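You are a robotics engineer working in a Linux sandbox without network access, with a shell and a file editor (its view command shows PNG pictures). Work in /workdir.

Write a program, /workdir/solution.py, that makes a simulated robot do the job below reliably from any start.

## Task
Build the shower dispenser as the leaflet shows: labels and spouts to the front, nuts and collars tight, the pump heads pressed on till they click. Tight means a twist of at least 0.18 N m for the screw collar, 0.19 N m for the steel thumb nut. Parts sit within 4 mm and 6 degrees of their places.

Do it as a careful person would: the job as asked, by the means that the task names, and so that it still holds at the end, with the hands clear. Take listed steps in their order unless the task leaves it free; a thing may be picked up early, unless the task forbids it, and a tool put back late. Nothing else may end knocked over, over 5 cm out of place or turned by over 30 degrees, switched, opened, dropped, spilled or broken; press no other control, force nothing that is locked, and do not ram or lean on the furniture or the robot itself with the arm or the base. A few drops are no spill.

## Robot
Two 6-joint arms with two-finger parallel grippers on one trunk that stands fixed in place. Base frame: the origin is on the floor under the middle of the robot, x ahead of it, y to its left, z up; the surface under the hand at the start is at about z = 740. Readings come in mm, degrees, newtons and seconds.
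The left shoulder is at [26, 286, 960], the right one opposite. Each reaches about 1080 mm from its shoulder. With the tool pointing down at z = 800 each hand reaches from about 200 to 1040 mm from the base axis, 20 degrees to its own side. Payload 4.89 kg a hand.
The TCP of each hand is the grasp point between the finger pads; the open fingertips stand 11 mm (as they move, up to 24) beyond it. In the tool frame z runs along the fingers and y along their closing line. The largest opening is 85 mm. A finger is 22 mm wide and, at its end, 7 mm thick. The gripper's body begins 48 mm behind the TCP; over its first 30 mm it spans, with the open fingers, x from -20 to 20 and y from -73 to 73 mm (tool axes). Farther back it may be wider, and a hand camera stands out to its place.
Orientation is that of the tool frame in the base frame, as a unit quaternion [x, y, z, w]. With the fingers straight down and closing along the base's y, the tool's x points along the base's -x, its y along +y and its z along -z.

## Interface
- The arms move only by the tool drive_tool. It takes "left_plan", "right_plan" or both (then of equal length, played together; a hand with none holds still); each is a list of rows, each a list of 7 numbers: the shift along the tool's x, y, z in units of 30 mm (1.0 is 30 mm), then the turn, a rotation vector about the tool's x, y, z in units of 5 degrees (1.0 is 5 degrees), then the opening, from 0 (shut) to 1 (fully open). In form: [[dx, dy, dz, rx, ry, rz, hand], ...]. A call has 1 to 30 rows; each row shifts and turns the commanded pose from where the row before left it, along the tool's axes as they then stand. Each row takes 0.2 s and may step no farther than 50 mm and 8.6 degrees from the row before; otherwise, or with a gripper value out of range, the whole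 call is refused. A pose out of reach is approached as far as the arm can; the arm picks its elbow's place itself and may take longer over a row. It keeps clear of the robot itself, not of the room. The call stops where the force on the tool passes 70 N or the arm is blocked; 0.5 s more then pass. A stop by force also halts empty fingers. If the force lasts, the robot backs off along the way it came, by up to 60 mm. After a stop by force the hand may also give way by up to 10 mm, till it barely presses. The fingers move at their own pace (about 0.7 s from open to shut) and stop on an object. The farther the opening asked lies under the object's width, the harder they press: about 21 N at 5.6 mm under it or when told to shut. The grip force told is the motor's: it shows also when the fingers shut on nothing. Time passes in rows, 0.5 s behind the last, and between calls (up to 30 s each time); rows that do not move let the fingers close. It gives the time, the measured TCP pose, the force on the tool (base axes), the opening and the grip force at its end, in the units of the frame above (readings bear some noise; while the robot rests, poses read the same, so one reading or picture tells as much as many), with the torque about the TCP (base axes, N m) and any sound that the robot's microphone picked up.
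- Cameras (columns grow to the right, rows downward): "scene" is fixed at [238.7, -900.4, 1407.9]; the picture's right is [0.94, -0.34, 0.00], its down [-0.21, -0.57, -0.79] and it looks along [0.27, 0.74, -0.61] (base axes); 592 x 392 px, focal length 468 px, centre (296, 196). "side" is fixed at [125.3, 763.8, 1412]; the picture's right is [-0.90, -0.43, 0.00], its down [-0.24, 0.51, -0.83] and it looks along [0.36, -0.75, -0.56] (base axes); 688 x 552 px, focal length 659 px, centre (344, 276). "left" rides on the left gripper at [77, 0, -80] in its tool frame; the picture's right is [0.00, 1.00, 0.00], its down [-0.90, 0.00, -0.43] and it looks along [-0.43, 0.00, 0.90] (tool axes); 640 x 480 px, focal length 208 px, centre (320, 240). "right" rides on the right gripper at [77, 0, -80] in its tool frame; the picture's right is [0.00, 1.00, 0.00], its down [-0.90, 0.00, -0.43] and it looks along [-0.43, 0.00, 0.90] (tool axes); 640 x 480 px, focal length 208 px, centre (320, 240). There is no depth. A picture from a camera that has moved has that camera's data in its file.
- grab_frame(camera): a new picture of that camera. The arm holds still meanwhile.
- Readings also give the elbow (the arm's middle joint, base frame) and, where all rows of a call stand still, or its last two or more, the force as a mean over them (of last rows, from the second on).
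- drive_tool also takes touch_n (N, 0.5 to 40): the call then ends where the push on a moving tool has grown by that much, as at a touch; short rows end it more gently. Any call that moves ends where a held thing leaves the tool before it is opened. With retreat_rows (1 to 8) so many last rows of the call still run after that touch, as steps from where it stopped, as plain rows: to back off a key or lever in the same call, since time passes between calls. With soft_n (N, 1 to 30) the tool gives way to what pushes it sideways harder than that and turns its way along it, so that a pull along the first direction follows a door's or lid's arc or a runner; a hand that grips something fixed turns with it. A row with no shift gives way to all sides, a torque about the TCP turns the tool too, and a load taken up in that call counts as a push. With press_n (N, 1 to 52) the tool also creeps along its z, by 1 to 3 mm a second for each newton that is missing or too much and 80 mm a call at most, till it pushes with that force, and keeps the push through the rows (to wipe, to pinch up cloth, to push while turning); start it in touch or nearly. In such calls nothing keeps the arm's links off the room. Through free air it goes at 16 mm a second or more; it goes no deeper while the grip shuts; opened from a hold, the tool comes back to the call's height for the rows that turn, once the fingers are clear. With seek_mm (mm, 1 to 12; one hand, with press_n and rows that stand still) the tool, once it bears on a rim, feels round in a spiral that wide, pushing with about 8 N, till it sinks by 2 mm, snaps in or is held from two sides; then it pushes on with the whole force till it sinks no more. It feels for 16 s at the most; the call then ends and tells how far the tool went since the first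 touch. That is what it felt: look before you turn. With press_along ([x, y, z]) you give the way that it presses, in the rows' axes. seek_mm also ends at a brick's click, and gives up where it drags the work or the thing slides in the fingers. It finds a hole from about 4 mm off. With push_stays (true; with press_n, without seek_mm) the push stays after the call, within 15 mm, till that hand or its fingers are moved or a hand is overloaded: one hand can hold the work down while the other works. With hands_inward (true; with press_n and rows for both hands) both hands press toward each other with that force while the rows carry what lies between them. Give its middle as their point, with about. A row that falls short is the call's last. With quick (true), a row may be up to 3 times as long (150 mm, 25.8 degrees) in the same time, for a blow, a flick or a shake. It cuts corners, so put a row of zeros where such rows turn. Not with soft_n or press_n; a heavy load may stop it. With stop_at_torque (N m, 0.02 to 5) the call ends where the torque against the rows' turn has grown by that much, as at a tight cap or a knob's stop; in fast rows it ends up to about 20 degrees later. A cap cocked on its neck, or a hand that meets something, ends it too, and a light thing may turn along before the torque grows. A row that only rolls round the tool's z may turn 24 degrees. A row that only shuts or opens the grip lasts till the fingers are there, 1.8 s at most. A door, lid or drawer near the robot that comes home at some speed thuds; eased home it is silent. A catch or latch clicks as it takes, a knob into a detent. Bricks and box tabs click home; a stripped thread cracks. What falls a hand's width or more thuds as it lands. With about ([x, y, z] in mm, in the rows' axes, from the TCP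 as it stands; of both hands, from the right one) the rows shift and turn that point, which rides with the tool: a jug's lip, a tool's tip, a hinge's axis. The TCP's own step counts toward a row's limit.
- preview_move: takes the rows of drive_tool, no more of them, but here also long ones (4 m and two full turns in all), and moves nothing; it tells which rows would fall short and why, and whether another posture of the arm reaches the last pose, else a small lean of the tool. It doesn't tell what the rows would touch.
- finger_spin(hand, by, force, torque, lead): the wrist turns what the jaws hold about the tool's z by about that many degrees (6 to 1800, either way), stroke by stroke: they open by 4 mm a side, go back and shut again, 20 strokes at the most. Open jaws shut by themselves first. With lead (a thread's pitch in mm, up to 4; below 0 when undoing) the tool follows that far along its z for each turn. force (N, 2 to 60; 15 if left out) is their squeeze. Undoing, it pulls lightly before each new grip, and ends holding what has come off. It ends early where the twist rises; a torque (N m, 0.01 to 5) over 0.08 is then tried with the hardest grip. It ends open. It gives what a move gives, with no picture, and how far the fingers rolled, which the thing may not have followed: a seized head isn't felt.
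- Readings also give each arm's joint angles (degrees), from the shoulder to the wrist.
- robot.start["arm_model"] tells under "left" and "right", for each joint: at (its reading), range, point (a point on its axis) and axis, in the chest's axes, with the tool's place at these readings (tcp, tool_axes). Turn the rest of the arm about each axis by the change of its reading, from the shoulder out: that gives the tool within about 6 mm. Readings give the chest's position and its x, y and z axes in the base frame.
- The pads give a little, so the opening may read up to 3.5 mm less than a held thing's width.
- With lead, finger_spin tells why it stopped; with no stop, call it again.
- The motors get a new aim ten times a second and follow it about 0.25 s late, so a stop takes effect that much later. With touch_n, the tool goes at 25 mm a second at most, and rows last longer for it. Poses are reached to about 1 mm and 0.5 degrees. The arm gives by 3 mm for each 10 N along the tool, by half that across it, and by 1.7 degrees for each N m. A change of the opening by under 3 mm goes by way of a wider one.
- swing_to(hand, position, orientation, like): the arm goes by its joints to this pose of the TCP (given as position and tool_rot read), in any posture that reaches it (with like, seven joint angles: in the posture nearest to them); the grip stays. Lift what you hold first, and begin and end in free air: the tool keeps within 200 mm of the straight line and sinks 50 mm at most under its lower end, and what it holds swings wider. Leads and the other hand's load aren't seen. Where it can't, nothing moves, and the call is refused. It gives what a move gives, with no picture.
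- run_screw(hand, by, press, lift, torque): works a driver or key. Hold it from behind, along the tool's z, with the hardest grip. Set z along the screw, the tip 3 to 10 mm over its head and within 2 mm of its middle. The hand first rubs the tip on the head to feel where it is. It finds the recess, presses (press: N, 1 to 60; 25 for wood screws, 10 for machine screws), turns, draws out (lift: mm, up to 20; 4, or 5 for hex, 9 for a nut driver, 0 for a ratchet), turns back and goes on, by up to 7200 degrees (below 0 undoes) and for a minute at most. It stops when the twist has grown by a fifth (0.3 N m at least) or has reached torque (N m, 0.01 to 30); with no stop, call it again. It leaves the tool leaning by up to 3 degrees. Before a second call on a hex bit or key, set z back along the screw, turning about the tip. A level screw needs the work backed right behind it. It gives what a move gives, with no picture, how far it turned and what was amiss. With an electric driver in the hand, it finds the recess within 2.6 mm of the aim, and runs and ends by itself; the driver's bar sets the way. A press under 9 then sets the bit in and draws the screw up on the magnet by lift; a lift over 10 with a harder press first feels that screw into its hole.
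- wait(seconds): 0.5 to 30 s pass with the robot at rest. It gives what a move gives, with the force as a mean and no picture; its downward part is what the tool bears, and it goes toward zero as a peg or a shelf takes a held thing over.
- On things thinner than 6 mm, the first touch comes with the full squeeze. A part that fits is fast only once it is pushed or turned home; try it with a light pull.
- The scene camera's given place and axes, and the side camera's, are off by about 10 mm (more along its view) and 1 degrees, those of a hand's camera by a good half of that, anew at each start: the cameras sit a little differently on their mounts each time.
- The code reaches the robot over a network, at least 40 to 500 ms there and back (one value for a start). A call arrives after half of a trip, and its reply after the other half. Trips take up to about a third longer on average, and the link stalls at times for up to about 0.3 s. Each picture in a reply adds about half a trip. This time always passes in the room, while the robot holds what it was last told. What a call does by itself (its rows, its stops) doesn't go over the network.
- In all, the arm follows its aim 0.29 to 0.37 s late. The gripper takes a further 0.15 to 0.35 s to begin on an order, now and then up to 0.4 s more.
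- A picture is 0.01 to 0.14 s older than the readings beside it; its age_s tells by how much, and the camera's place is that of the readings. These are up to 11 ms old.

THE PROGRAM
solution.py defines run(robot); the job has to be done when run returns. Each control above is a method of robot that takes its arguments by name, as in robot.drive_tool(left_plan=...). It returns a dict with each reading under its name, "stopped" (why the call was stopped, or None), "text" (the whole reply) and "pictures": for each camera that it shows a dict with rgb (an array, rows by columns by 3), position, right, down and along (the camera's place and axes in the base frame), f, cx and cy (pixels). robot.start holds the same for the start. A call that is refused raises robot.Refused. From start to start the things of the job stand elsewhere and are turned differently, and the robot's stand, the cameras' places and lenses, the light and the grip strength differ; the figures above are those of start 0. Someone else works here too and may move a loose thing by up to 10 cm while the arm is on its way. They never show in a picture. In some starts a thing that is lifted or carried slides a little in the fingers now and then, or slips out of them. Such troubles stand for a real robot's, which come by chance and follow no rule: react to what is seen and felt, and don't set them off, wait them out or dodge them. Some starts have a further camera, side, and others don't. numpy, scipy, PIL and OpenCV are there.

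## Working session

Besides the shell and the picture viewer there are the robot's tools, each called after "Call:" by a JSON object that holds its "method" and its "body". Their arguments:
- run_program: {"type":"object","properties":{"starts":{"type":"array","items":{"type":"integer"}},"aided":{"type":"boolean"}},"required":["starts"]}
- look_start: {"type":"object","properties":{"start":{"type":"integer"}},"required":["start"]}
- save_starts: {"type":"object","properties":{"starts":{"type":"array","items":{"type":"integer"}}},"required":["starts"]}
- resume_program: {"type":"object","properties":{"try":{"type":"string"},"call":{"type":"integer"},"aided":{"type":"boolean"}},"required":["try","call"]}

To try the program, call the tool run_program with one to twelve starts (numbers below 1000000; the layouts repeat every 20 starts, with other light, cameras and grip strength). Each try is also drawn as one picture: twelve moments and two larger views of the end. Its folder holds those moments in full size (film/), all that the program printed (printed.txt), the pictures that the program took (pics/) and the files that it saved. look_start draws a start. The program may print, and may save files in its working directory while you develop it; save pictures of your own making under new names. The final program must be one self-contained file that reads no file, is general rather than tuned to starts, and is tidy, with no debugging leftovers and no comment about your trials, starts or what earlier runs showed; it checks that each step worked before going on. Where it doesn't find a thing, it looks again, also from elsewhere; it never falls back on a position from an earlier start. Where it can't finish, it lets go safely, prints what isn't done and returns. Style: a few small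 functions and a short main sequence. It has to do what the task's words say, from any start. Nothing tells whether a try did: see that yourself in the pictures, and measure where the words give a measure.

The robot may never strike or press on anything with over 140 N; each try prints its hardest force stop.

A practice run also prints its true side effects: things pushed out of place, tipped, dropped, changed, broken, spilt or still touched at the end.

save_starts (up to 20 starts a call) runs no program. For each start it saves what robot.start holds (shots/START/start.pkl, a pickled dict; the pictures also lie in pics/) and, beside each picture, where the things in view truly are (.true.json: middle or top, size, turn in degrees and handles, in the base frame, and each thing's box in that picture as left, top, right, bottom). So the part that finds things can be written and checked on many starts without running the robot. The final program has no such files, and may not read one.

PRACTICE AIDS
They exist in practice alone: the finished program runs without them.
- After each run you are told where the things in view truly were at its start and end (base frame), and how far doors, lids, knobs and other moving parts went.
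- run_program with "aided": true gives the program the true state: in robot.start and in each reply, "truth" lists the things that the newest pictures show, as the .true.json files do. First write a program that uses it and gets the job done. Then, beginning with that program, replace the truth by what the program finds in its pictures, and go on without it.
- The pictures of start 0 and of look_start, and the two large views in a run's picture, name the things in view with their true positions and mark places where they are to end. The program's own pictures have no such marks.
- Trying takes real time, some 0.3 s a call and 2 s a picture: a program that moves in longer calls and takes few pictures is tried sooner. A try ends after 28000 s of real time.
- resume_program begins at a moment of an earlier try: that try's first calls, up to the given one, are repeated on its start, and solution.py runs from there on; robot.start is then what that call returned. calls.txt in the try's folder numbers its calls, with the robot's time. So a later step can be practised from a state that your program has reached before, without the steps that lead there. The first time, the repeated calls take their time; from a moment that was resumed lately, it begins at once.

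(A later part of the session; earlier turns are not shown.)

```bash
cd /workdir; cat src/a_*.py src/b_*.py
```

```text
"""Builds the shower dispenser: bottles, lock bar, thumb nuts, pumps, collars, pump heads.

Everything is found with the two hand cameras, by fitting the parts' known shapes to the
edges in the pictures. Units: mm, degrees, N, N m. A pose is a 4 x 4 matrix in the base frame.
"""
from collections import Counter, namedtuple
from contextlib import suppress
from functools import lru_cache
from itertools import chain, islice, product, takewhile
from operator import itemgetter

import cv2
import numpy as np
from scipy.optimize import least_squares
from scipy.spatial.transform import Rotation

TABLE = 740.0


# ---------------------------------------------------------------- poses

def frame(x=0.0, y=0.0, z=0.0, yaw=0.0):
    return nudge([x, y, z, 0, 0, yaw])


def nudge(step):
    """The pose made of a shift and a rotation vector."""
    pose = np.eye(4)
    pose[:3, :3] = Rotation.from_rotvec(step[3:], degrees=True).as_matrix()
    pose[:3, 3] = step[:3]
    return pose


def apply(pose, points):
    return np.asarray(points, float) @ pose[:3, :3].T + pose[:3, 3]


def yaw_of(pose):
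    return np.degrees(np.arctan2(-pose[0, 1], pose[1, 1]))


def tilt_of(pose):
    return np.degrees(np.arccos(np.clip(pose[2, 2], -1, 1)))


def wrap(angle, period=360):
    return (angle + period / 2) % period - period / 2


def apart(a, b):
    """The level distance between two poses."""
    return np.linalg.norm(a[:2, 3] - b[:2, 3])


def alike(a, b):
    """Whether two poses are much the same: within 25 mm and 35 degrees."""
    return apart(a, b) < 25 and np.trace(a[:3, :3].T @ b[:3, :3]) > 1 + 2 * np.cos(np.radians(35))


def raised(pose, height):
    return frame(z=height) @ pose


def upright(pose, z):
    return frame(*pose[:2, 3], z, yaw_of(pose))


inv = np.linalg.inv


# ---------------------------------------------------------------- shapes
# An edge is a list of samples, each a point and a second one a little farther along it.
# A part's frame has its origin in the middle of its foot; its front looks along -y.

def line(a, b, pitch=6.0):
    a, b = np.array(a, float), np.array(b, float)
    length = np.linalg.norm(b - a)
    count = max(2, round(length / pitch))
    points = a + (b - a) * np.linspace(0, 1, count + 2)[1:-1, None]
    return np.stack([points, points + (b - a) / length * 0.1], 1)


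def ring(radius, z, x=0.0):
    angles = np.linspace(0, 2 * np.pi, int(10 + 1.5 * radius), endpoint=False)[:, None] + [0, 0.01]
    return np.stack([x + radius * np.cos(angles), radius * np.sin(angles), z + 0 * angles], -1)


def rect(x0, x1, y0, y1, z, pitch=6.0):
    corners = [(x0, y0, z), (x1, y0, z), (x1, y1, z), (x0, y1, z)]
    return np.vstack([line(corners[i - 1], corners[i], pitch) for i in range(4)])


def uprights(xs, ys, z0, z1):
    return np.vstack([line((x, y, z0), (x, y, z1), 8) for x in xs for y in ys])


def block(x0, x1, y0, y1, z0, z1, corner=0.0):
    return [(x0 + x1) / 2, (y0 + y1) / 2, (z0 + z1) / 2, (x1 - x0) / 2, (y1 - y0) / 2, (z1 - z0) / 2, corner]


def rod(radius, z0, z1, x=0.0):
    return block(x - radius, x + radius, -radius, radius, z0, z1, radius)


def gap(points, solids):
    """How far the points lie outside these blocks and rods."""
    out = abs(points - solids[..., :3]) - solids[..., 3:6]
    flat, high = out[..., :2] + solids[..., 6:], out[..., 2]
    flat = np.linalg.norm(np.maximum(flat, 0), axis=-1) + np.minimum(flat.max(-1), 0) - solids[..., 6]
    return np.hypot(np.maximum(flat, 0), np.maximum(high, 0)) + np.minimum(np.maximum(flat, high), 0)


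class Shape:
    """marks: level edges to search for; edges: further ones to fit; face: points of known
    colour; blocks: upright blocks and rods; flanks: rods whose outline is fitted too;
    period: the turn after which it looks the same, 0 for a round part."""

    def __init__(self, marks, blocks, face=(), edges=(), flanks=(), period=0):
        self.marks, self.edges = (np.vstack([np.empty((0, 2, 3)), *lines]) for lines in (marks, edges))
        self.blocks, self.flanks = np.reshape(blocks, (-1, 7)), np.reshape(flanks, (-1, 7))
        self.solids = np.vstack([self.blocks, self.flanks])
        self.face, self.period = np.reshape(face, (-1, 3)).astype(float), period
        self.radius = np.linalg.norm(self.marks[:, 0, :2], axis=1).max(initial=0)
        low, high = (self.solids[:, :3] - self.solids[:, 3:6]).min(0), (self.solids[:, :3] + self.solids[:, 3:6]).max(0)
        self.centre, self.half, self.height = (low + high) / 2, (high - low) / 2, high[2]
        self.points = np.vstack([self.outline(eye)[:, 0] for eye in 1e4 * np.eye(3)[:2]])

    def outline(self, eye):
        """All edge samples as seen from eye."""
        edges = [self.marks, self.edges]
        for x, y, z, radius, _, half, _ in self.flanks:
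            toward = np.arctan2(eye[1] - y, eye[0] - x)
            spread = np.arccos(radius / max(radius, np.hypot(eye[0] - x, eye[1] - y)))
            for angle in (toward - spread, toward + spread):
                foot = np.array([x + radius * np.cos(angle), y + radius * np.sin(angle), z])
                edges.append(line(foot - [0, 0, half], foot + [0, 0, half], max(3.0, half / 5)))
        return np.vstack(edges)

    def distance(self, points):
        return gap(points[..., None, :], self.solids).min(-1)

    def hides(self, points, eye):
        """Which points lie behind a solid, as seen from eye."""
        rays = (eye - points) / np.linalg.norm(eye - points, axis=1, keepdims=True) + 1e-9
        middle, half = self.solids[:, None, :3], self.solids[:, None, 3:6]
        walls = (np.stack([middle - half, middle + half]) - points) / rays
        enter, leave = np.maximum(walls.min(0).max(-1), 1.5), walls.max(0).min(-1)
        solid, point = crossed = np.nonzero(enter < leave)
        probes = points[point] + rays[point] * np.linspace(enter[crossed], leave[crossed], 7)[..., None]
        return np.isin(np.arange(len(points)), point[gap(probes, self.solids[solid]).min(0) < -0.3])

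    def laid(self, turn):
        """The pose in which it lies on the origin, turned by this rotation vector."""
        pose = nudge([0, 0, 0, *turn]) @ frame(z=-self.height / 2)
        return raised(pose, -apply(pose, self.points)[:, 2].min() if np.any(turn) else self.height / 2)

    def over(self, pose, points):
        """The places on its surface straight over these points of it, when it lies in this pose."""
        places = apply(pose, points)
        places[:, 2] = apply(pose, self.points)[:, 2].max() + 5
        for _ in range(20):
            places[:, 2] -= self.distance(apply(inv(pose), places))
        return places

    def tumbled(self, turn):
        """What shows of it from above when it is laid over by this rotation vector."""
        pose = self.laid(turn)
        eye = apply(inv(pose), [0, 0, 1e4])
        edges = self.outline(eye)
        marks = apply(pose, edges[~self.hides(edges[:, 0], eye)])
        ways = marks[:, 1] - marks[:, 0]
        marks = marks[abs(ways[:, 2]) < 0.8 * np.linalg.norm(ways, axis=1)]
        spine = np.outer(np.linspace(0.3, 0.7, 5), [0, 0, self.height])
        face = self.over(pose, spine if 30 < abs(turn[1]) < 150 else self.face)
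        for points in (marks, face):
            points[..., 2] = 2 * np.round(points[..., 2] / 2)
        return Shape([marks], self.solids, face, period=360 if sum(turn) % 180 else self.period)


def dots(radius, z):
    return ring(radius, z)[::2, 0]


POCKETS, STUDS = (-78.0, 0.0, 78.0), (-137.0, 137.0)
SHAPES = {
    'bracket': Shape(
        marks=[*(line((x + side, -24, 26), (x + side, 24, 26), 8) for x in POCKETS for side in (-26, 26)),
               *(line((x - 24, -26, 26), (x + 24, -26, 26), 8) for x in POCKETS),
               *(line((x, -32, z), (x, 32, z), 10) for x, z in ((-158, 8), (-112, 26), (112, 26), (158, 8))),
               line((-158, 32.4, 63), (158, 32.4, 63), 10)],
        edges=[line((-158, -32, 8), (-112, -32, 8)), line((112, -32, 8), (158, -32, 8)),
               line((-112, -32, 26), (112, -32, 26), 12), uprights((-158, 158), (32,), 8, 63)],
        face=[(x, y, 26) for x in (-108, -39, 39, 108) for y in (-20, 0, 20)],
        blocks=[block(-158, 158, -32, 36, 0, 8), block(-158, 158, 32.4, 36, 0, 63),
                *(block(-112, 112, y, y + 6, 0, 26) for y in (-32, 26)),
                *(block(x0, x1, -32, 32, 0, 26) for x0, x1 in ((-112, -104), (-52, -26), (26, 52), (104, 112)))],
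        flanks=[rod(radius, z0, z1, x) for x in STUDS for radius, z0, z1 in ((5.8, 8, 93), (2.6, 93, 117.5))],
        period=360),
    'bottle': Shape(
        marks=[ring(8, 112.5), ring(12, 112.5), rect(-24, 24, -24, 24, 84)],
        edges=[rect(-24.3, 24.3, -24.3, 24.3, 0.7), uprights((-23.8, 23.8), (-23.8, 23.8), 4, 81)],
        face=[*dots(10, 112.5), *dots(19, 85)],
        blocks=[block(-25, 25, -25, 25, 0, 85, 4), rod(12, 85, 112.5)], flanks=[rod(12.3, 87, 112)], period=90),
    'bar': Shape(
        marks=[rect(-153, 153, -20, 20, 8, 8), *(ring(14, 8, x) for x in POCKETS), *(ring(3.4, 8, x) for x in STUDS)],
        edges=[rect(-153, 153, -20, 20, 0, 8)],
        face=[(x, y, 8) for x in (-146, -115, -39, 39, 115, 146) for y in (-12, 12)],
        blocks=[block(-153, 153, -20, 20, 0, 8)], period=180),
    'rest': Shape(marks=[], blocks=[block(-115, 115, -8, 8, 0, 6), *(block(x, x + 10, -28, 28, 0, 12) for x in (-115, 105))]),
    'nut': Shape(
        marks=[ring(12.1, 14), ring(2.9, 14)], edges=[ring(12.3, 5), ring(5.8, 0), ring(2.9, 0)],
        face=dots(7.5, 14), blocks=[], flanks=[rod(12.5, 5, 14), rod(5.8, 0, 5)]),
    'collar': Shape(
        marks=[ring(16.2, 18), ring(6.45, 18)], edges=[ring(16.2, 0), ring(13, 0)],
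        face=dots(11.5, 18), blocks=[], flanks=[rod(16.5, 0, 18)]),
    'pump': Shape(
        marks=[ring(11.9, 94), ring(3.3, 121.4)], face=dots(9, 95),
        edges=[ring(2.4, 2.6), ring(7.5, 67.5), ring(6, 95), ring(5.9, 110.5)],
        blocks=[rod(11.8, 93.8, 94.2), rod(3.3, 118, 121.4)],
        flanks=[rod(2.4, 2.6, 62), rod(7.6, 67.5, 93), rod(5.9, 95, 110.5), rod(4.2, 111, 118)]),
    'head': Shape(
        marks=[ring(11.4, 19.3), rect(-3.7, 3.7, -35.5, -13, 17.5, 3)[:-2]],
        edges=[ring(12.1, 0.3), ring(4.3, 0), rect(-3.7, 3.7, -35.5, -13, 13, 3)[:-2]],
        face=[*dots(7, 19.3), *((0, -y, 17.5) for y in range(15, 35, 2))],
        blocks=[block(-3.7, 3.7, -35.5, 0, 13, 17.5), rod(11.4, 0, 19.3)], flanks=[rod(12.1, 0.3, 18)], period=360),
    'rack': Shape(
        marks=[rect(-95, 95, -21, 21, 101)], face=[(x, y, 101) for x in (-85, -30, 30, 85) for y in (-12, 12)],
        blocks=[block(-97, 97, -21, 21, 93, 101), block(-97, 97, -30, 30, 0, 8),
                block(-97, -88, -25, 25, 0, 93), block(88, 97, -25, 25, 0, 93)], period=180),
    'leaflet': Shape(
        marks=[line((-212, 0, 0), (212, 0, 0), 10)], edges=[line((x, 0, 0), (x, 140, 200), 10) for x in (-212, 212)],
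        face=[(x, 14, 20) for x in range(-200, 201, 25)],
        blocks=[block(-212, 212, 0.7 * z, 190, 0, z) for z in (0.2, *range(19, 267, 19))], period=360),
}


def tilted(tilts, heights, axis=(0, 1, 0)):
    return [(np.multiply(tilt, axis), height) for tilt, height in product(tilts, heights)]


# How a part may come to lie when it falls: its turn, and how high over the table its lowest point then is.
RESTS = {
    'bottle': tilted((0, 35, 70, 90, 105), (0, 12, 26)),
    'bar': tilted((0, 12, 24), (0, 12)) + tilted((0,), (93, 120)) + tilted((25, 50, 75), (0,), (1, 0, 0)),
    'pump': tilted((70, 84, 95, 115), (0, 18)) + tilted((90,), (101,)) + tilted((0,), (8, 29)),
    'nut': tilted((0, 90, 180), (0, 8, 104)) + tilted((37,), (0,)),
    'collar': tilted((0, 40, 90, 140, 180), (0, 8, 108)),
    'head': tilted((0, 90, -90, 180), (0, 8, 101)) + tilted((125, -125), (0,)) + tilted((0,), (144,)),
}


# ---------------------------------------------------------------- pictures

# Against the table's colour: log(red / green), log(blue / green), how far they stray, and the least brightness.
COLOURS = {'orange': (0.86, -1.0, 0.35, 0), 'cream': (0.28, -0.36, 0.09, 0), 'green': (-0.31, -0.61, 0.3, 0),
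           'grey': (0.23, -0.23, 0.13, 0), 'light': (0.23, -0.23, 0.13, 70), 'paper': (0.23, -0.23, 0.13, 0),
           'wood': (0.5, -0.6, 0.18, 0)}
TIPS = np.array([0.0, 23.1, 112.1])  # the middle between the open fingertips, in a hand camera's axes


class Thing:
    """place: its x and z on the bracket, once it sits there; origin: where it was last picked up;
    stops: the spots on the table that it has been taken to; misses: the hand poses that have failed to take it."""

    def __init__(self, kind, pose, colour='grey', shape=None):
        self.kind, self.pose, self.colour, self.shape = kind, pose, colour, shape or SHAPES[kind]
        self.place, self.origin, self.stops, self.misses = None, pose, [], []

    @property
    def stands(self):
        return tilt_of(self.pose) < 3

    @property
    def middle(self):
        return frame(*apply(self.pose, [0, 0, self.shape.height / 2]))

    @property
    def top(self):
        return apply(self.pose, self.shape.points)[:, 2].max()

    def distance(self, points):
        return self.shape.distance(apply(inv(self.pose), points))


def joined(things, origin, view):
    """One thing made of these, each in its place from origin, with the marks that the view shows."""
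    marks, blocks, edges, flanks = [], [], [], []
    for thing in things:
        shape, shift = thing.shape, (thing.place[0], 0, thing.place[1])
        shown = view.sees(apply(thing.pose, shape.marks[:, 0]), things)
        marks.append(shape.marks[shown] + shift)
        edges += [shape.marks[~shown] + shift, shape.edges + shift]
        blocks += [*shape.blocks + [*shift, 0, 0, 0, 0]]
        flanks += [*shape.flanks + [*shift, 0, 0, 0, 0]]
    return Thing('assembly', origin, shape=Shape(marks, blocks, edges=edges, flanks=flanks, period=360))


def fingertip(width):
    """How far the fingertips stand beyond the TCP at this opening."""
    return 0.92 * np.sqrt(57.15 ** 2 - (width / 2 - 4.93) ** 2) - 28.6


def finger(width):
    """Corners of the finger on the +y side, from its tip to its knuckle, in the tool frame."""
    y, z = width / 2, fingertip(width)
    rungs = [(11, y, y + 7.5, z), (11, y, y + 15, z - 18), (14, y, y + 32, z - 42), (20, y, 73, -55)]
    return np.array([[(side * x, across, height) for side in (-1, 1) for across in (inner, outer)]
                     for x, inner, outer, height in rungs])


def place_of(picture):
    return np.vstack([np.column_stack([picture[key] for key in ('right', 'down', 'along', 'position')]), [0, 0, 0, 1]])


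class View:
    """A hand camera's picture; mount corrects the camera's given place."""

    def __init__(self, picture, mount):
        self.given = place_of(picture)
        self.focal, self.centre = picture['f'], np.array([picture['cx'], picture['cy']]) - 0.5
        self.remount(mount)
        rgb = picture['rgb'].astype(np.float32) + 2
        blue = rgb[(rgb[..., 2] > 1.28 * rgb[..., 0]) & (rgb[..., 2] > 35)]
        rgb /= np.median(blue if len(blue) > 500 else rgb.reshape(-1, 3), axis=0)
        self.image = cv2.GaussianBlur(100 * np.sqrt(rgb), (0, 0), 0.6)
        self.chroma = 2 * np.log(self.image[..., ::2] / self.image[..., 1:2])
        self.free, self.novel = np.ones((2, *rgb.shape[:2]), np.float32)
        self.free[385:] = 0
        for side in (-1, 1):
            corners = self.project(apply(picture['tool'], finger(picture['width']) * [1, side, 1]))
            for link in zip(corners, corners[1:]):
                paint(self.free, np.vstack(link), 0)
        self.free = cv2.erode(self.free, np.ones((5, 5)), borderValue=0)

    def remount(self, mount):
        pose = self.given @ frame(*TIPS) @ nudge(mount) @ frame(*-TIPS)
        self.eye, self.to_camera = pose[:3, 3], inv(pose)

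    def project(self, points):
        local = apply(self.to_camera, points)
        return local[..., :2] / np.maximum(local[..., 2:], 1.0) * self.focal + self.centre

    def likeness(self, colour):
        *chroma, spread, least = COLOURS[colour]
        tinted = np.exp(-0.5 * ((self.chroma - np.float32(chroma)) ** 2).sum(-1) / spread ** 2)
        return tinted * np.clip((self.image[..., 1] - least) / 12, 0.2, 1) * self.novel

    def discount(self, things):
        """Lets the places where these things show count less in a search."""
        cube = np.array([*product((-1, 1), repeat=3)])
        for thing in things:
            for solid in thing.shape.solids:
                paint(self.novel, self.project(apply(thing.pose, solid[:3] + solid[3:6] * cube)), 0.3)

    def sees(self, points, things):
        """Which points neither the fingers nor these things hide."""
        seen = sample(self.free, self.project(points)[None])[0] > 0.99
        for thing in things:
            local = inv(thing.pose)
            seen &= ~thing.shape.hides(apply(local, points), apply(local, self.eye))
        return seen

    def match(self, edges, reach):
        """For each edge sample: the strongest edge within reach pixels across it, the way
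        across, and whether there is one."""
        ends = self.project(edges)
        at, along = ends[:, 0], ends[:, 1] - ends[:, 0]
        along /= np.linalg.norm(along, axis=1, keepdims=True) + 1e-9
        across = along[:, ::-1] * [-1, 1]
        offsets = np.arange(-reach - 0.5, reach + 0.51, 0.25)
        path = at[:, None] + across[:, None] * offsets[:, None]
        profile = sum(sample(self.image, path + along[:, None] * side, cv2.BORDER_REPLICATE) for side in (-1, 0, 1)) / 3
        slope = np.linalg.norm(profile[:, 4:] - profile[:, :-4], axis=2)
        before, here, after = slope[:, :-2], slope[:, 1:-1], slope[:, 2:]
        peaks = here * (here >= before) * (here > after)
        best = np.arange(len(at)), (peaks * np.exp(-0.5 * (offsets[3:-3] / reach) ** 2)).argmax(1)
        offset = offsets[3:-3][best[1]] + 0.125 * ((before - after) / (before - 2 * here + after - 1e-6))[best]
        found = peaks[best] > 4
        return at + across * (offset * found)[:, None], across, found


def sample(image, pixels, border=cv2.BORDER_CONSTANT):
    return cv2.remap(image, pixels.astype(np.float32), None, cv2.INTER_LINEAR, borderMode=border)


def paint(image, corners, value):
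    cv2.fillConvexPoly(image, cv2.convexHull(corners.round().astype(np.int32)), value)


def scan(thing, views, reach, turn):
    """The poses, level with the thing's and within reach and turn of it, where its marks
    and colour show best in the views; a narrow search favours the thing's own yaw. Yields (score, pose), the best first."""
    shape, around = thing.shape, thing.pose
    cell = (1.0 if shape.radius < 30 else 1.3 if shape.radius < 50 else 2.0) * np.interp(np.max(reach), (8, 50), (0.6, 1.5))
    turn = min(turn, shape.period / 2)
    steps = round(turn * shape.radius / 240)
    half = np.ceil(np.broadcast_to(reach, 2) / cell).astype(int)
    pad = int(shape.radius / cell) + 2
    grid = np.stack(np.meshgrid(*(np.arange(-n - pad, n + pad + 1) * cell for n in half), indexing='ij'), -1)
    likeness = [view.likeness(thing.colour) for view in views]
    lines, tints = {}, {}
    for z in {*shape.marks[:, 0, 2].round(1), *shape.face[:, 2]}:
        plane = apply(around, np.dstack([grid, np.full(grid.shape[:2], z)]))
        line_sum, tint_sum, weights = 0j, 0.0, 1e-3
        for view, like in zip(views, likeness):
            pixels = view.project(plane)
            weight = sample(view.free, pixels) * (300 / np.linalg.norm(plane - view.eye, axis=2)) ** 4
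            flat = cv2.GaussianBlur(sample(view.image, pixels, cv2.BORDER_REPLICATE), (0, 0), 0.6)
            doubled = ((np.gradient(flat, axis=0) + 1j * np.gradient(flat, axis=1)) ** 2).sum(-1)
            line_sum = line_sum - weight * doubled / (abs(doubled) + 20)
            tint_sum, weights = tint_sum + weight * sample(like, pixels), weights + weight
        lines[z], tints[z] = (line_sum / (weights + 0.1)).astype(np.complex64), np.float32(tint_sum / weights)

    def under(layers, point):
        i, j = np.rint(point[:2] / cell).astype(int) + pad
        return layers[point[2].round(1)][i:i + 2 * half[0] + 1, j:j + 2 * half[1] + 1]

    best, best_yaw = np.zeros((2, int(turn // 23) + 1, *(2 * half + 1)), np.float32)
    for yaw in np.arange(-steps, steps + 1) * turn / max(steps, 1):
        turned, sector = frame(yaw=yaw), int((yaw + turn) // 46)
        marks = apply(turned, shape.marks)
        ways = np.exp(-2j * np.angle((marks[:, 1] - marks[:, 0]) @ [1, 1j, 0])).astype(np.complex64)
        score = sum(under(lines, point) * way for point, way in zip(marks[:, 0], ways)).real / len(ways)
        if np.max(reach) < 20:
            score *= np.interp(abs(yaw), (10, 30), (1, 0.88))
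        if len(shape.face):
            score *= sum(under(tints, point) for point in apply(turned, shape.face)) / len(shape.face)
        best_yaw[sector][score > best[sector]] = yaw
        best[sector] = np.maximum(best[sector], score)
    for _ in range(200):
        sector, i, j = peak = np.unravel_index(best.argmax(), best.shape)
        yield float(best[peak]), around @ frame(*((i, j) - half) * cell, 0, best_yaw[peak])
        cv2.circle(best[sector], (int(j), int(i)), int(np.clip(shape.radius, 10, 20) / cell), 0, -1)


ON_TABLE = (10, 10, 0, 0, 0, 20)


def fit(thing, views, others=(), slack=ON_TABLE, about=None, reaches=(3, 2, 1.5, 1.2), mount=None):
    """Moves the thing till its edges lie on those in the views, and tells what share of them
    does. slack is how far it may shift and turn along the axes of about, its own if left out.
    A mount, if given, is refined in place along with it, by six more figures of slack."""
    start, about = thing.pose, thing.pose if about is None else about
    slack = np.array(slack, float)
    step, loose, given = 0 * slack, slack > 0, np.copy(mount)

    def settle(values):
        step[loose] = values
        thing.pose = about @ nudge(step[:6]) @ inv(about) @ start
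        if mount is not None:
            mount[:] = given + step[6:]
            for view in views:
                view.remount(mount)

    def misfit(values):
        settle(values)
        gaps = [((view.project(apply(thing.pose, points)) - at) * across).sum(1) for view, points, at, across in pairs]
        return np.concatenate([*gaps, values / slack[loose]])

    for reach in reaches:
        pairs, total = [], 0
        for view in views:
            edges = thing.shape.outline(apply(inv(thing.pose), view.eye))
            edges = edges[view.sees(apply(thing.pose, edges[:, 0]), [thing, *others])]
            if len(edges):
                at, across, found = view.match(apply(thing.pose, edges), reach)
                pairs.append((view, edges[found, 0], at[found], across[found]))
                total += len(edges)
        if total < 10:
            return 0.0
        gaps = misfit(least_squares(misfit, step[loose], loss='cauchy', f_scale=max(0.3, reach / 4), max_nfev=12).x)
    return (abs(gaps[:-loose.sum()]) < 0.7).sum() / total


def refit(thing, views, others=(), **options):
    """A fit, tried again from farther off where the first leaves many edges unexplained."""
    start = thing.pose
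    best = fit(thing, views, others, **options), thing.pose
    if best[0] < 0.75:
        thing.pose = start
        best = max(best, (fit(thing, views, others, reaches=(6, 4, 2, 1.2), **options), thing.pose), key=itemgetter(0))
    thing.pose = best[1]
    return best[0]


def candidates(like, others, views, reach, turn, count=1, faint=0.15):
    """Up to count things like this one, round its pose; in a wide search, only in places that are not taken.
    Where a thing shows but faintly in the scan, more of its edges have to fit."""
    wide, found = np.max(reach) > 20, []
    share = 0.5 if wide and like.colour in ('grey', 'light') else 0.3
    peaks = takewhile(lambda peak: peak[0] > (0.2 if wide else 0.02), scan(like, views, reach, turn))
    trials = ((score, Thing(like.kind, pose, like.colour, like.shape)) for score, pose in peaks)
    free = ((score, trial) for score, trial in trials
            if not wide or all(other.distance(trial.middle[:3, 3]) > 2 for other in others + found))
    for score, trial in islice(free, count + 6 * wide):
        nearest = sorted(views, key=lambda view: np.linalg.norm(view.eye - trial.middle[:3, 3]))[:4]
        if refit(trial, nearest, others) > share + 3 * max(0, faint - score):
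            found.append(trial)
        if len(found) == count:
            break
    return found


def borne(part, pose, face, others):
    """From 0 to 1, how well the part can rest in this pose: neither in the air nor in the table, and with its face free."""
    points, face = apply(pose, part.shape.points), apply(pose, face)
    if min(other.distance(face).min() for other in others) < 0.5:
        return 0.0
    height = points[:, 2].min() - TABLE
    hover = min(height, *(other.distance(points).min() for other in others))
    odd = min(abs(tilt_of(pose) - np.linalg.norm(turn)) for turn, _ in RESTS[part.kind])
    return np.interp(hover, (6, 25), (1, 0.5)) * np.interp(height, (-5, -1), (0.6, 1)) * np.interp(odd, (6, 14), (1, 0.85))


def guesses(part, others, views, reach):
    """Rough poses in which the part may lie, the likeliest first, each with the points of it that then face up."""
    found = []
    for turn, height in RESTS[part.kind]:
        shape, lie = part.shape.tumbled(turn), part.shape.laid(turn)
        like, face = Thing(part.kind, frame(*part.middle[:2, 3], TABLE + height), part.colour, shape), apply(inv(lie), shape.face)
        peaks = (peak for peak in scan(like, views, reach, 180) if borne(part, peak[1] @ lie, face, others) > 0.8)
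        found += [(score * 0.95 ** rank, pose @ lie, face) for rank, (score, pose) in enumerate(islice(peaks, 8))]
    return [(pose, face) for _, pose, face in sorted(found, key=itemgetter(0), reverse=True)]


def identify(part, others, views, reach):
    """How well the part's likeliest pose within reach fits the views, however it lies, and that pose. It counts less where
    other things show or hide it. A glint can mislead, so a poor fit is tried anew on the spot, crosswise too."""
    def judge(pose, face):
        trial = Thing(part.kind, pose, part.colour)
        share = refit(trial, views, others, slack=(8, 8, 8, 10, 10, 10), about=trial.middle)
        novel = np.mean([sample(view.novel, view.project(apply(trial.pose, face))[None]) for view in views])
        shown = np.mean([view.sees(apply(trial.pose, part.shape.points[::3]), others) for view in views])
        share *= (0.75 + 0.25 * novel) * np.interp(shown, (0.3, 0.7), (0.4, 1))
        return share * borne(part, trial.pose, face, others), trial.pose

    for view in views:
        view.discount(others)
    rough = guesses(part, others, views, reach)
    best = max([(0.0, part.pose), *(judge(pose, face) for pose, face in rough[:45])], key=itemgetter(0))
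    for (pose, face), turn in product(rough, (0, 90)):
        own, middle = (apply(way, [0, 0, part.shape.height / 2]) for way in (pose, best[1]))
        if best[0] < 0.65 and np.linalg.norm(own - middle) < 15:
            best = max(best, judge(frame(*middle[:2], 0, turn) @ frame(*-own[:2]) @ pose, face), key=itemgetter(0))
    return best


def rough_mount(pictures):
    """The camera's shift on its mount, from where its open fingertips show in all pictures."""
    bright = cv2.GaussianBlur(np.max([picture['rgb'].max(2) for picture in pictures], 0), (0, 0), 0.7)
    dark = np.uint8(bright < 0.5 * np.median(bright[200:330, 280:360]))
    _, labels = cv2.connectedComponents(cv2.morphologyEx(dark, cv2.MORPH_OPEN, np.ones((3, 3))))
    hand = np.isin(labels, labels[-1]) & (labels > 0)
    tips = []
    for first in (170, 320):
        rows, columns = np.nonzero(hand[230:, first:first + 150])
        tips.append((first + columns[rows <= rows.min() + 2].mean(), 229.5 + rows.min()))
    seen = (np.array(tips) + 0.5 - [pictures[0]['cx'], pictures[0]['cy']]) / pictures[0]['f']
    return np.r_[TIPS - np.r_[seen.mean(0), 1] * 91 / (seen[1, 0] - seen[0, 0]), 0, 0, 0]


def print_on(bottle, side, view, others):
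    """How strongly the label's lines of print show on this side; None if the view can't tell."""
    across, height = np.meshgrid(np.arange(-13.0, 14), np.arange(76.0, 22, -1))
    points = apply(bottle.pose @ frame(yaw=side), np.dstack([across, 0 * across - 25, height]))
    pixels = view.project(points)
    area = cv2.contourArea(np.float32(pixels[[0, 0, -1, -1], [0, -1, -1, 0]]))
    if area < 350 or not view.sees(points[::7, ::13].reshape(-1, 3), [bottle, *others]).all():
        return None
    profile = sample(view.image, pixels).mean((1, 2))
    bands = sum(weight * np.exp(-0.5 * ((height[:, 0] - z) / 2.5) ** 2) for z, weight in ((69, 0.7), (49, 1), (32, 0.4)))
    terms = np.column_stack([bands, np.vander(np.linspace(-1, 1, len(bands)), 5)])
    return abs(np.linalg.lstsq(terms, profile, rcond=None)[0][0]) / profile.mean()
```

```bash
cd /workdir; cat src/c_*.py src/d_*.py
```

```text
# ---------------------------------------------------------------- arms

DOWN = np.diag([-1.0, 1, -1, 1])  # the tool pointing down; at yaw 0 its camera is on the robot's side
CAMERA = np.array([[0, -0.9028, -0.4301, 77], [1, 0, 0, 0], [0, -0.4301, 0.9028, -80], [0, 0, 0, 1]])
REACH = 805.0  # from an arm's hub to its wrist


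class Trouble(Exception):
    """A step has not worked."""


@lru_cache
def fingers(width):
    """Points all over both fingers, in the tool frame."""
    rungs = finger(width)
    links = [np.linspace(low, high, 6) for low, high in zip(rungs, rungs[1:])]
    points = np.concatenate([np.linspace(link[:, :2], link[:, 2:], 5).reshape(-1, 3) for link in links])
    return np.vstack([points, points * [1, -1, 1]])


HOUSING = np.vstack([[*product((65, 82, 100), (-14, 0, 14), (-74, -100))], [*product((-20, 0, 20), (-15, 0, 15), (-48,))],
                     dots(55, -80), dots(45, -130), dots(45, -190)])
JOINT = np.vstack([dots(58, 0), dots(42, -42), [0, 0, -60]])


class Arm:
    def __init__(self, robot, name):
        self.robot, self.name, self.side = robot, name, 1 if name == 'left' else -1
        self.hub = np.array([60.0, 420 * self.side, 960])
        self.mount, self.camera_offsets = np.zeros(6), []
        self.held, self.grip, self.gripped = None, None, 0.0
        self.opening, self.clicked = 85.0, False
        self.read(robot.start)

    def read(self, reply):
        self.pose = frame(*reply[self.name + '_position'])
        self.pose[:3, :3] = Rotation.from_quat(reply[self.name + '_tool_rot']).as_matrix()
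        self.width = reply[self.name + '_gripper_width']
        self.clicked = self.clicked or 'snap' in reply['text']
        if self.held:
            self.held.pose = self.pose @ self.grip
        return reply

    def hold(self, part):
        """Notes that the fingers have shut on the part."""
        self.held, self.grip, self.gripped, self.opening = part, inv(self.pose) @ part.pose, self.width, 0

    def wrist(self, pose):
        """The middles of the three wrist joints, from the hand back."""
        first = apply(pose, [0, 0, -242])
        x, y, _ = first - self.hub
        plane = np.arctan2(y, x) + self.side * np.arcsin(134 / max(134, np.hypot(x, y)))
        across = np.array([-np.sin(plane), np.cos(plane), 0])
        link = np.cross(pose[:3, 2], across)
        second = first - 100 * link / np.linalg.norm(link)
        return first, second, second + 134 * self.side * across

    def body(self, pose):
        """Points all over the hand's housing and the wrist."""
        return np.vstack([apply(pose, HOUSING), *(joint + JOINT for joint in self.wrist(pose))])

    def bulk(self, pose):
        """The same, with the fingers and what they hold."""
        points = [self.body(pose), apply(pose, fingers(max(self.width, self.opening)))]
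        return np.vstack([*points, apply(pose @ self.grip, self.held.shape.points)] if self.held else points)

    def heading(self, pose):
        x, y, _ = self.wrist(pose)[2] - self.hub
        return np.degrees(np.arctan2(y, x))

    def twist(self, pose):
        """How far the wrist is rolled from its middle in this pose."""
        first, second, _ = self.wrist(pose)
        x, y, _ = (second - first) @ pose[:3, :3]
        return np.degrees(np.arctan2(y, x))

    def spare(self, pose):
        """How far the wrist then is from the end of its reach, and from the robot itself."""
        (x, y, _), _, third = self.wrist(pose)
        distance = np.linalg.norm(third - self.hub)
        return min(REACH - distance, distance - 170, x - 290 + 0.15 * min(0, self.side * y))

    def cramped(self, pose):
        """Whether the wrist then comes close to the trunk."""
        return min(np.hypot(x, y) for x, y, _ in self.wrist(pose)) < 385

    def reaches(self, pose):
        return self.spare(pose) > 0 and abs(self.twist(pose)) < 160

    def climb(self, pose, height):
        """Up from pose as far as the arm reaches, then on to that height nearer to its hub."""
        wrist, rise = self.wrist(pose)[2] - self.hub, max(0, height - pose[2, 3])
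        out, up = wrist[:2], wrist[2]
        ceiling = np.sqrt(max(0, REACH ** 2 - out @ out)) - up
        excess = max(0, 1 - np.sqrt(REACH ** 2 - (up + rise) ** 2) / np.linalg.norm(out))
        return raised(pose, np.clip(ceiling, 0, rise)), frame(*-excess * out, rise) @ pose

    def path(self, start, goal, step=45.0):
        """Poses in a straight line to goal, with the wrist rolling within its range."""
        ends = []
        for pose in (start, goal):
            yaw = self.heading(pose) + self.twist(pose)
            lean = Rotation.from_matrix((frame(yaw=-yaw) @ pose @ DOWN)[:3, :3]).as_rotvec(degrees=True)
            ends.append(np.r_[pose[:3, 3], yaw, lean])
        change = ends[1] - ends[0]
        count = int(max(np.linalg.norm(change[:3]) / step, (abs(change[3]) + np.linalg.norm(change[4:])) / 8)) + 1
        return [frame(*way[:4]) @ nudge([0, 0, 0, *way[4:]]) @ DOWN for way in np.linspace(*ends, count + 1)]

    def drive(self, steps, **options):
        """Runs these steps, each a pose as seen from the one before."""
        rows = [[*step[:3, 3] / 30, *Rotation.from_matrix(step[:3, :3]).as_rotvec(degrees=True) / 5, self.opening / 85]
                for step in steps]
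        for first in range(0, len(rows), 30):
            plan = {self.name + '_plan': np.array(rows[first:first + 30]).tolist()}
            try:
                reply = self.read(self.robot.drive_tool(**plan, **options))
            except self.robot.Refused as refusal:
                raise Trouble(f'a move was refused: {refusal}') from None
            if self.held and (self.width < self.gripped - 5 or 'left the tool' in reply['text']):
                part, self.held = self.held, None
                raise Trouble(f'the {part.kind} has left the fingers')
            if reply['stopped']:
                break
        return reply

    def move(self, goal, step=45.0, **options):
        poses = self.path(self.pose, goal, step)
        reply = self.drive([inv(a) @ b for a, b in zip(poses, poses[1:])], **options)
        if 'left the tool' in reply['text']:
            return self.move(goal, step, **options)
        if not options and np.linalg.norm((self.pose - goal)[:3, 3]) > 12:
            raise Trouble(f'the {self.name} arm fell short: {reply["stopped"]}')
        return reply

    def settle(self, goal, within=0.4):
        """Moves to goal, then takes out what error is left."""
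        self.move(goal)
        for _ in range(6):
            if apart(self.pose, goal) < within and abs(wrap(yaw_of(self.pose) - yaw_of(goal))) < 0.8 * within:
                break
            self.move(0.3 * self.pose + 0.7 * goal)

    def lower(self, goal, force):
        """Goes down to goal in stages, each aimed anew, till a push of that force stops it."""
        depth = self.pose[2, 3] - goal[2, 3]
        for height in np.linspace(depth, 0, int(np.clip(depth / 9, 1, 4)) + 1)[1:]:
            if self.move(raised(goal, height), step=4, touch_n=force)['stopped']:
                break

    def spin(self, **options):
        return self.read(self.robot.finger_spin(hand=self.name, force=15, **options))

    def set_opening(self, opening):
        self.opening = min(opening, 85)
        self.drive([np.eye(4)])

    def picture(self):
        """A picture, with the camera's place brought in line with the TCP's readings."""
        picture = dict(self.robot.grab_frame(camera=self.name)['pictures'][self.name])
        tool = place_of(picture) @ inv(CAMERA)
        self.camera_offsets.append((tool - self.pose)[:3, 3])
        offset = np.median(self.camera_offsets, axis=0)
        picture['position'] = picture['position'] - offset
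        self.pose = frame(*-offset) @ tool
        if self.held:
            self.held.pose = self.pose @ self.grip
        return picture | {'tool': self.pose, 'width': self.width}

    def look(self):
        return View(self.picture(), self.mount)


# ---------------------------------------------------------------- the bench: what lies where

# kind, colour, how many, height of the foot; those that are surest to find come first
STOCK = [('leaflet', 'paper', 1, TABLE), ('rack', 'wood', 1, TABLE), ('bracket', 'grey', 1, TABLE),
         ('bottle', 'orange', 1, TABLE), ('bottle', 'cream', 1, TABLE), ('bottle', 'green', 1, TABLE),
         ('pump', 'light', 3, TABLE + 8), ('collar', 'light', 3, TABLE), ('nut', 'light', 2, TABLE),
         ('head', 'grey', 3, TABLE)]
SIDES, ANY = (0, 90, 180, 270), tuple(range(0, 360, 15))
MIDDLE, EXTENT = frame(675, 0, 0, -90), (650, 375)  # the part of the table that the arms reach


class Bench:
    def __init__(self, robot):
        self.robot = robot
        self.arms = [Arm(robot, 'right'), Arm(robot, 'left')]
        self.things, self.bracket = [], None

    def all(self, kind):
        return [thing for thing in self.things if thing.kind == kind]

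    def but(self, *things):
        return [thing for thing in self.things if thing not in things]

    def mounted(self):
        return [thing for thing in self.things if thing.place]

    def seat(self, place):
        return self.bracket.pose @ frame(place[0], 0, place[1])

    def clearance(self, points, *ignored, least=50.0):
        """The least distance from these points to the things on the bench, if it is under the given one."""
        for thing in self.but(*ignored):
            local = apply(inv(thing.pose), points)
            near = local[(abs(local - thing.shape.centre) < thing.shape.half + least).all(1)]
            least = thing.shape.distance(near).min(initial=least)
        return least

    def room(self, arm, poses):
        """The least clearance of the hand, with what it holds, in these poses."""
        points = np.vstack([arm.bulk(pose) for pose in poses])
        return min(self.clearance(points, arm.held), points[:, 2].min() - TABLE)

    def in_sight(self, hand, point, *ignored):
        """Whether nothing stands between this point and the camera of a hand in that pose."""
        return self.clearance(np.linspace((hand @ CAMERA)[:3, 3], point, 40), *ignored) > 8

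    def go(self, arm, goal):
        """Takes the hand to goal: directly if that is near and free, else over all things."""
        other = self.arms[arm is self.arms[0]]
        if np.linalg.norm(other.pose[:3, 3] - self.berth(other)[:3, 3]) > 30:
            self.travel(other, self.berth(other))
        if apart(arm.pose, goal) < 120 and self.room(arm, arm.path(arm.pose, goal, 10)[1:]) > 12:
            return arm.move(goal)
        return self.travel(arm, goal)

    def travel(self, arm, goal):
        """Up, across and down; a part is carried no higher than it has to be."""
        hang = max(pose[2, 3] - arm.bulk(pose)[:, 2].min() for pose in (arm.pose, goal))
        for height in np.arange(TABLE + (45 if arm.held else 150) + hang, 1200, 20):
            route = [*arm.climb(arm.pose, height), *arm.climb(goal, height)[::-1]]
            if self.room(arm, arm.path(route[1], route[2], 15)) > 18:
                break
        for pose in [*route, goal]:
            if np.linalg.norm(pose[:3, 3] - arm.pose[:3, 3]) > 4 or pose is goal:
                arm.move(pose)

    @staticmethod
    def berth(arm):
        return frame(400, 540 * arm.side, 1080) @ DOWN

    def overview(self, arm, yaw=0, shift=0):
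        """Pictures of this arm's half of the table."""
        pictures = []
        for x, y in ((500, 420), (720, 400), (740, 90), (500, 110)):
            self.go(arm, frame(x - shift / 2, (y + shift) * arm.side, 1060, yaw * arm.side) @ DOWN)
            pictures.append(arm.picture())
        return pictures

    def calibrate(self, arm, pictures):
        """Finds how the camera sits on the hand, from views of the lock bar from all sides; gives the bar."""
        views = [View(picture, rough_mount(pictures)) for picture in pictures]
        _, pose = next(scan(Thing('bar', raised(MIDDLE, TABLE + 12)), views, EXTENT, 45))
        for x, y, z, yaw in ((0, 0, 940, 0), (0, 40, 940, -90), (0, -40, 940, 90), (20, 0, 1040, -150 * arm.side)):
            arm.move(frame(pose[0, 3] + x, pose[1, 3] + y, z, yaw + arm.heading(pose) * (z > 1000)) @ DOWN)
            pictures = [*pictures, arm.picture()]
        results = []
        for lean in (0, 0.7, -0.7):
            mount = rough_mount(pictures) + [0, 0, 0, lean, 0, 0]
            views = [View(picture, mount) for picture in pictures]
            bar = Thing('bar', next(scan(Thing('bar', pose), views[:4], 20, 4))[1])
            fit(bar, views, slack=ON_TABLE + (0, 0, 0, 1, 1, 1), mount=mount, reaches=(8, 6, 4, 3))
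            results.append((fit(bar, views, slack=ON_TABLE + (1,) * 6, mount=mount), mount, bar))
        share, arm.mount, bar = max(results, key=itemgetter(0))
        return bar if share > 0.65 else None

    def survey(self):
        """Calibrates both cameras and finds everything on the table."""
        views = []
        for arm in self.arms:
            for yaw, shift in ((0, 0), (30, 40), (-30, -40)):
                pictures = self.overview(arm, yaw, shift)
                bar = self.calibrate(arm, pictures)
                if bar:
                    break
            else:
                raise Trouble('the lock bar is not to be found')
            views += [View(picture, arm.mount) for picture in pictures]
        self.things = [bar, Thing('rest', upright(bar.pose, TABLE))]
        self.take_stock(views)

    def overviews(self):
        """Pictures of the whole table, each time from other places."""
        for yaw, shift in ((50, 40), (-50, -50), (90, -20)):
            yield [View(picture, arm.mount) for arm in self.arms for picture in self.overview(arm, yaw, shift)]

    def take_stock(self, views):
        """Adds the things that are still missing."""
        for kind, colour, count, foot in STOCK:
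            missing = count - sum(thing.colour == colour for thing in self.all(kind))
            if missing:
                like = Thing(kind, raised(MIDDLE, foot), colour)
                self.things += candidates(like, self.things, views, EXTENT, 45 if kind == 'leaflet' else 180, missing)

    def pick(self, kind, colour=None):
        """The loose thing of this kind that has the most room round it; looks for one if none is known."""
        overviews = self.overviews()
        while not (loose := [thing for thing in self.all(kind) if colour in (None, thing.colour) and not thing.place]):
            views = next(overviews, None)
            if not views:
                raise Trouble(f'no {kind} is to be found')
            self.take_stock(views)
        return max(loose, key=lambda thing: self.clearance(apply(thing.pose, dots(25, 20)), thing))

    def spot(self, thing, views, reach=12, turn=10):
        """Finds the thing in these views, near where it was. A head's round body fits any yaw, so all are tried."""
        if thing.stands:
            found = candidates(thing, self.but(thing), views, reach, 180 if thing.kind == 'head' else turn)
        else:
            trial = Thing(thing.kind, thing.pose, thing.colour)
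            found = [trial] * int(refit(trial, views, self.but(thing), slack=(3, 3, 0, 0, 0, 3), about=trial.middle) > 0.35)
        if found:
            thing.pose = found[0].pose
        return bool(found)

    def spot_assembly(self, view, reach=8, turn=3):
        """Finds the bracket with all that is on it."""
        whole = joined(self.mounted(), self.bracket.pose, view)
        others = self.but(*self.mounted())
        found = len(whole.shape.marks) > 40 and candidates(whole, others, [view], reach, turn, faint=0.45)
        if found:
            self.shift_assembly(found[0].pose)
        return bool(found)

    def shift_assembly(self, pose):
        self.bracket.pose = pose
        for thing in self.mounted():
            thing.pose = self.seat(thing.place)

    def vantage(self, arm, pose, height, back=0, yaws=ANY, twist=0):
        """A free hand pose, at this height or over it and drawn back by so much, from which to look down on pose."""
        for z in np.arange(height, 1100, 20):
            hands = [frame(*pose[:2, 3], z, yaw) @ frame(back) @ DOWN for yaw in yaws]
            for hand in sorted(hands, key=lambda hand: abs(arm.twist(hand) - twist) - 3 * min(0, arm.spare(hand))):
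                hand = arm.climb(hand, z)[1]
                if abs(arm.twist(hand)) < 160 and self.room(arm, [hand]) > 15:
                    return hand
        return arm.climb(frame(*pose[:2, 3], 1130, arm.heading(pose)) @ DOWN, 1130)[1]

    def nearest_arm(self, pose):
        return self.arms[int(pose[1, 3] > 0)]

    def circle(self, pose, height):
        """Views of this place from three sides."""
        arm, pose, views = self.nearest_arm(pose), frame(max(380, pose[0, 3]), pose[1, 3]), []
        arm.opening = 85
        for turn in (-110, 0, 110):
            self.go(arm, self.vantage(arm, pose, height, 0, arm.heading(pose) + turn + np.array([0, 15, -15])))
            views.append(arm.look())
        return views

    def find(self, part):
        """Looks for a part that may lie anyhow: round the place where it was, then all over the table.
        Tells whether it was found."""
        last = upright(part.middle, TABLE)
        best = 0.35, last
        spots = [frame(x, y, TABLE) for x in (520, 780) for y in range(-500, 501, 250)]
        for part.pose in [last, *sorted(spots, key=lambda spot: apart(spot, last))]:
            share, part.pose = identify(part, self.but(part), self.circle(part.pose, 930), 150)
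            if share > 0.25 and (abs(apply(inv(MIDDLE), part.middle[:3, 3])[:2]) < EXTENT).all():
                views = self.circle(part.middle, max(890, part.top + 60))
                closer, pose = identify(part, self.but(part), views, 30)
                agree = np.linalg.norm((pose - part.pose)[:3, 3]) < 3 and alike(pose, part.pose)
                best = max(best, (closer + 0.1 * agree, pose), key=itemgetter(0))
            if best[0] > (0.5 if part.kind == 'bottle' else 0.65):
                break
        part.pose = pose = best[1]
        if tilt_of(pose) < 8:
            part.pose = upright(pose, pose[2, 3] if pose[2, 3] > TABLE + 3 else TABLE)
        return pose is not last

    def watch(self, view, part):
        """Keeps track of the loose things round the part."""
        for thing in self.but(part):
            if thing.kind in HANDLING and not thing.place and apart(thing.pose, part.pose) < 200:
                if view.sees(apply(thing.pose, thing.shape.face), self.but(thing)).all():
                    self.spot(thing, [view]) or self.spot(thing, [view], 120, 180)

    def face_label(self, arm, bottle):
        """Turns the bottle's frame so that its front is the side with the label; tells whether it could."""
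        stands, seen = {}, {}
        for side in SIDES:
            hands = (bottle.pose @ frame(yaw=side + skew) @ frame(0, -out, height, 90) @ DOWN
                     for out, height in ((25, 155), (10, 190), (0, 155)) for skew in (0, 25, -25))
            label = apply(bottle.pose @ frame(yaw=side), [0, -25, 50])
            stands[side] = next((hand for hand in hands if arm.reaches(hand) and self.room(arm, [hand]) > 10
                                 and self.in_sight(hand, label, bottle)), None)
        stands = {side: hand for side, hand in stands.items() if hand is not None}
        while stands and max(seen.values(), default=0) < 0.045:
            side = min(stands, key=lambda side: abs(arm.twist(stands[side]) - arm.twist(arm.pose)))
            self.go(arm, stands.pop(side))
            view = arm.look()
            if self.spot(bottle, [view]) and (strength := print_on(bottle, side, view, self.but(bottle))) is not None:
                seen[side] = strength
        labelled = [max(seen, key=seen.get)] if max(seen.values(), default=0) > 0.025 else [*{*SIDES} - {*seen}]
        if len(labelled) == 1:
            bottle.pose = bottle.pose @ frame(yaw=labelled[0])
        return len(labelled) == 1
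```

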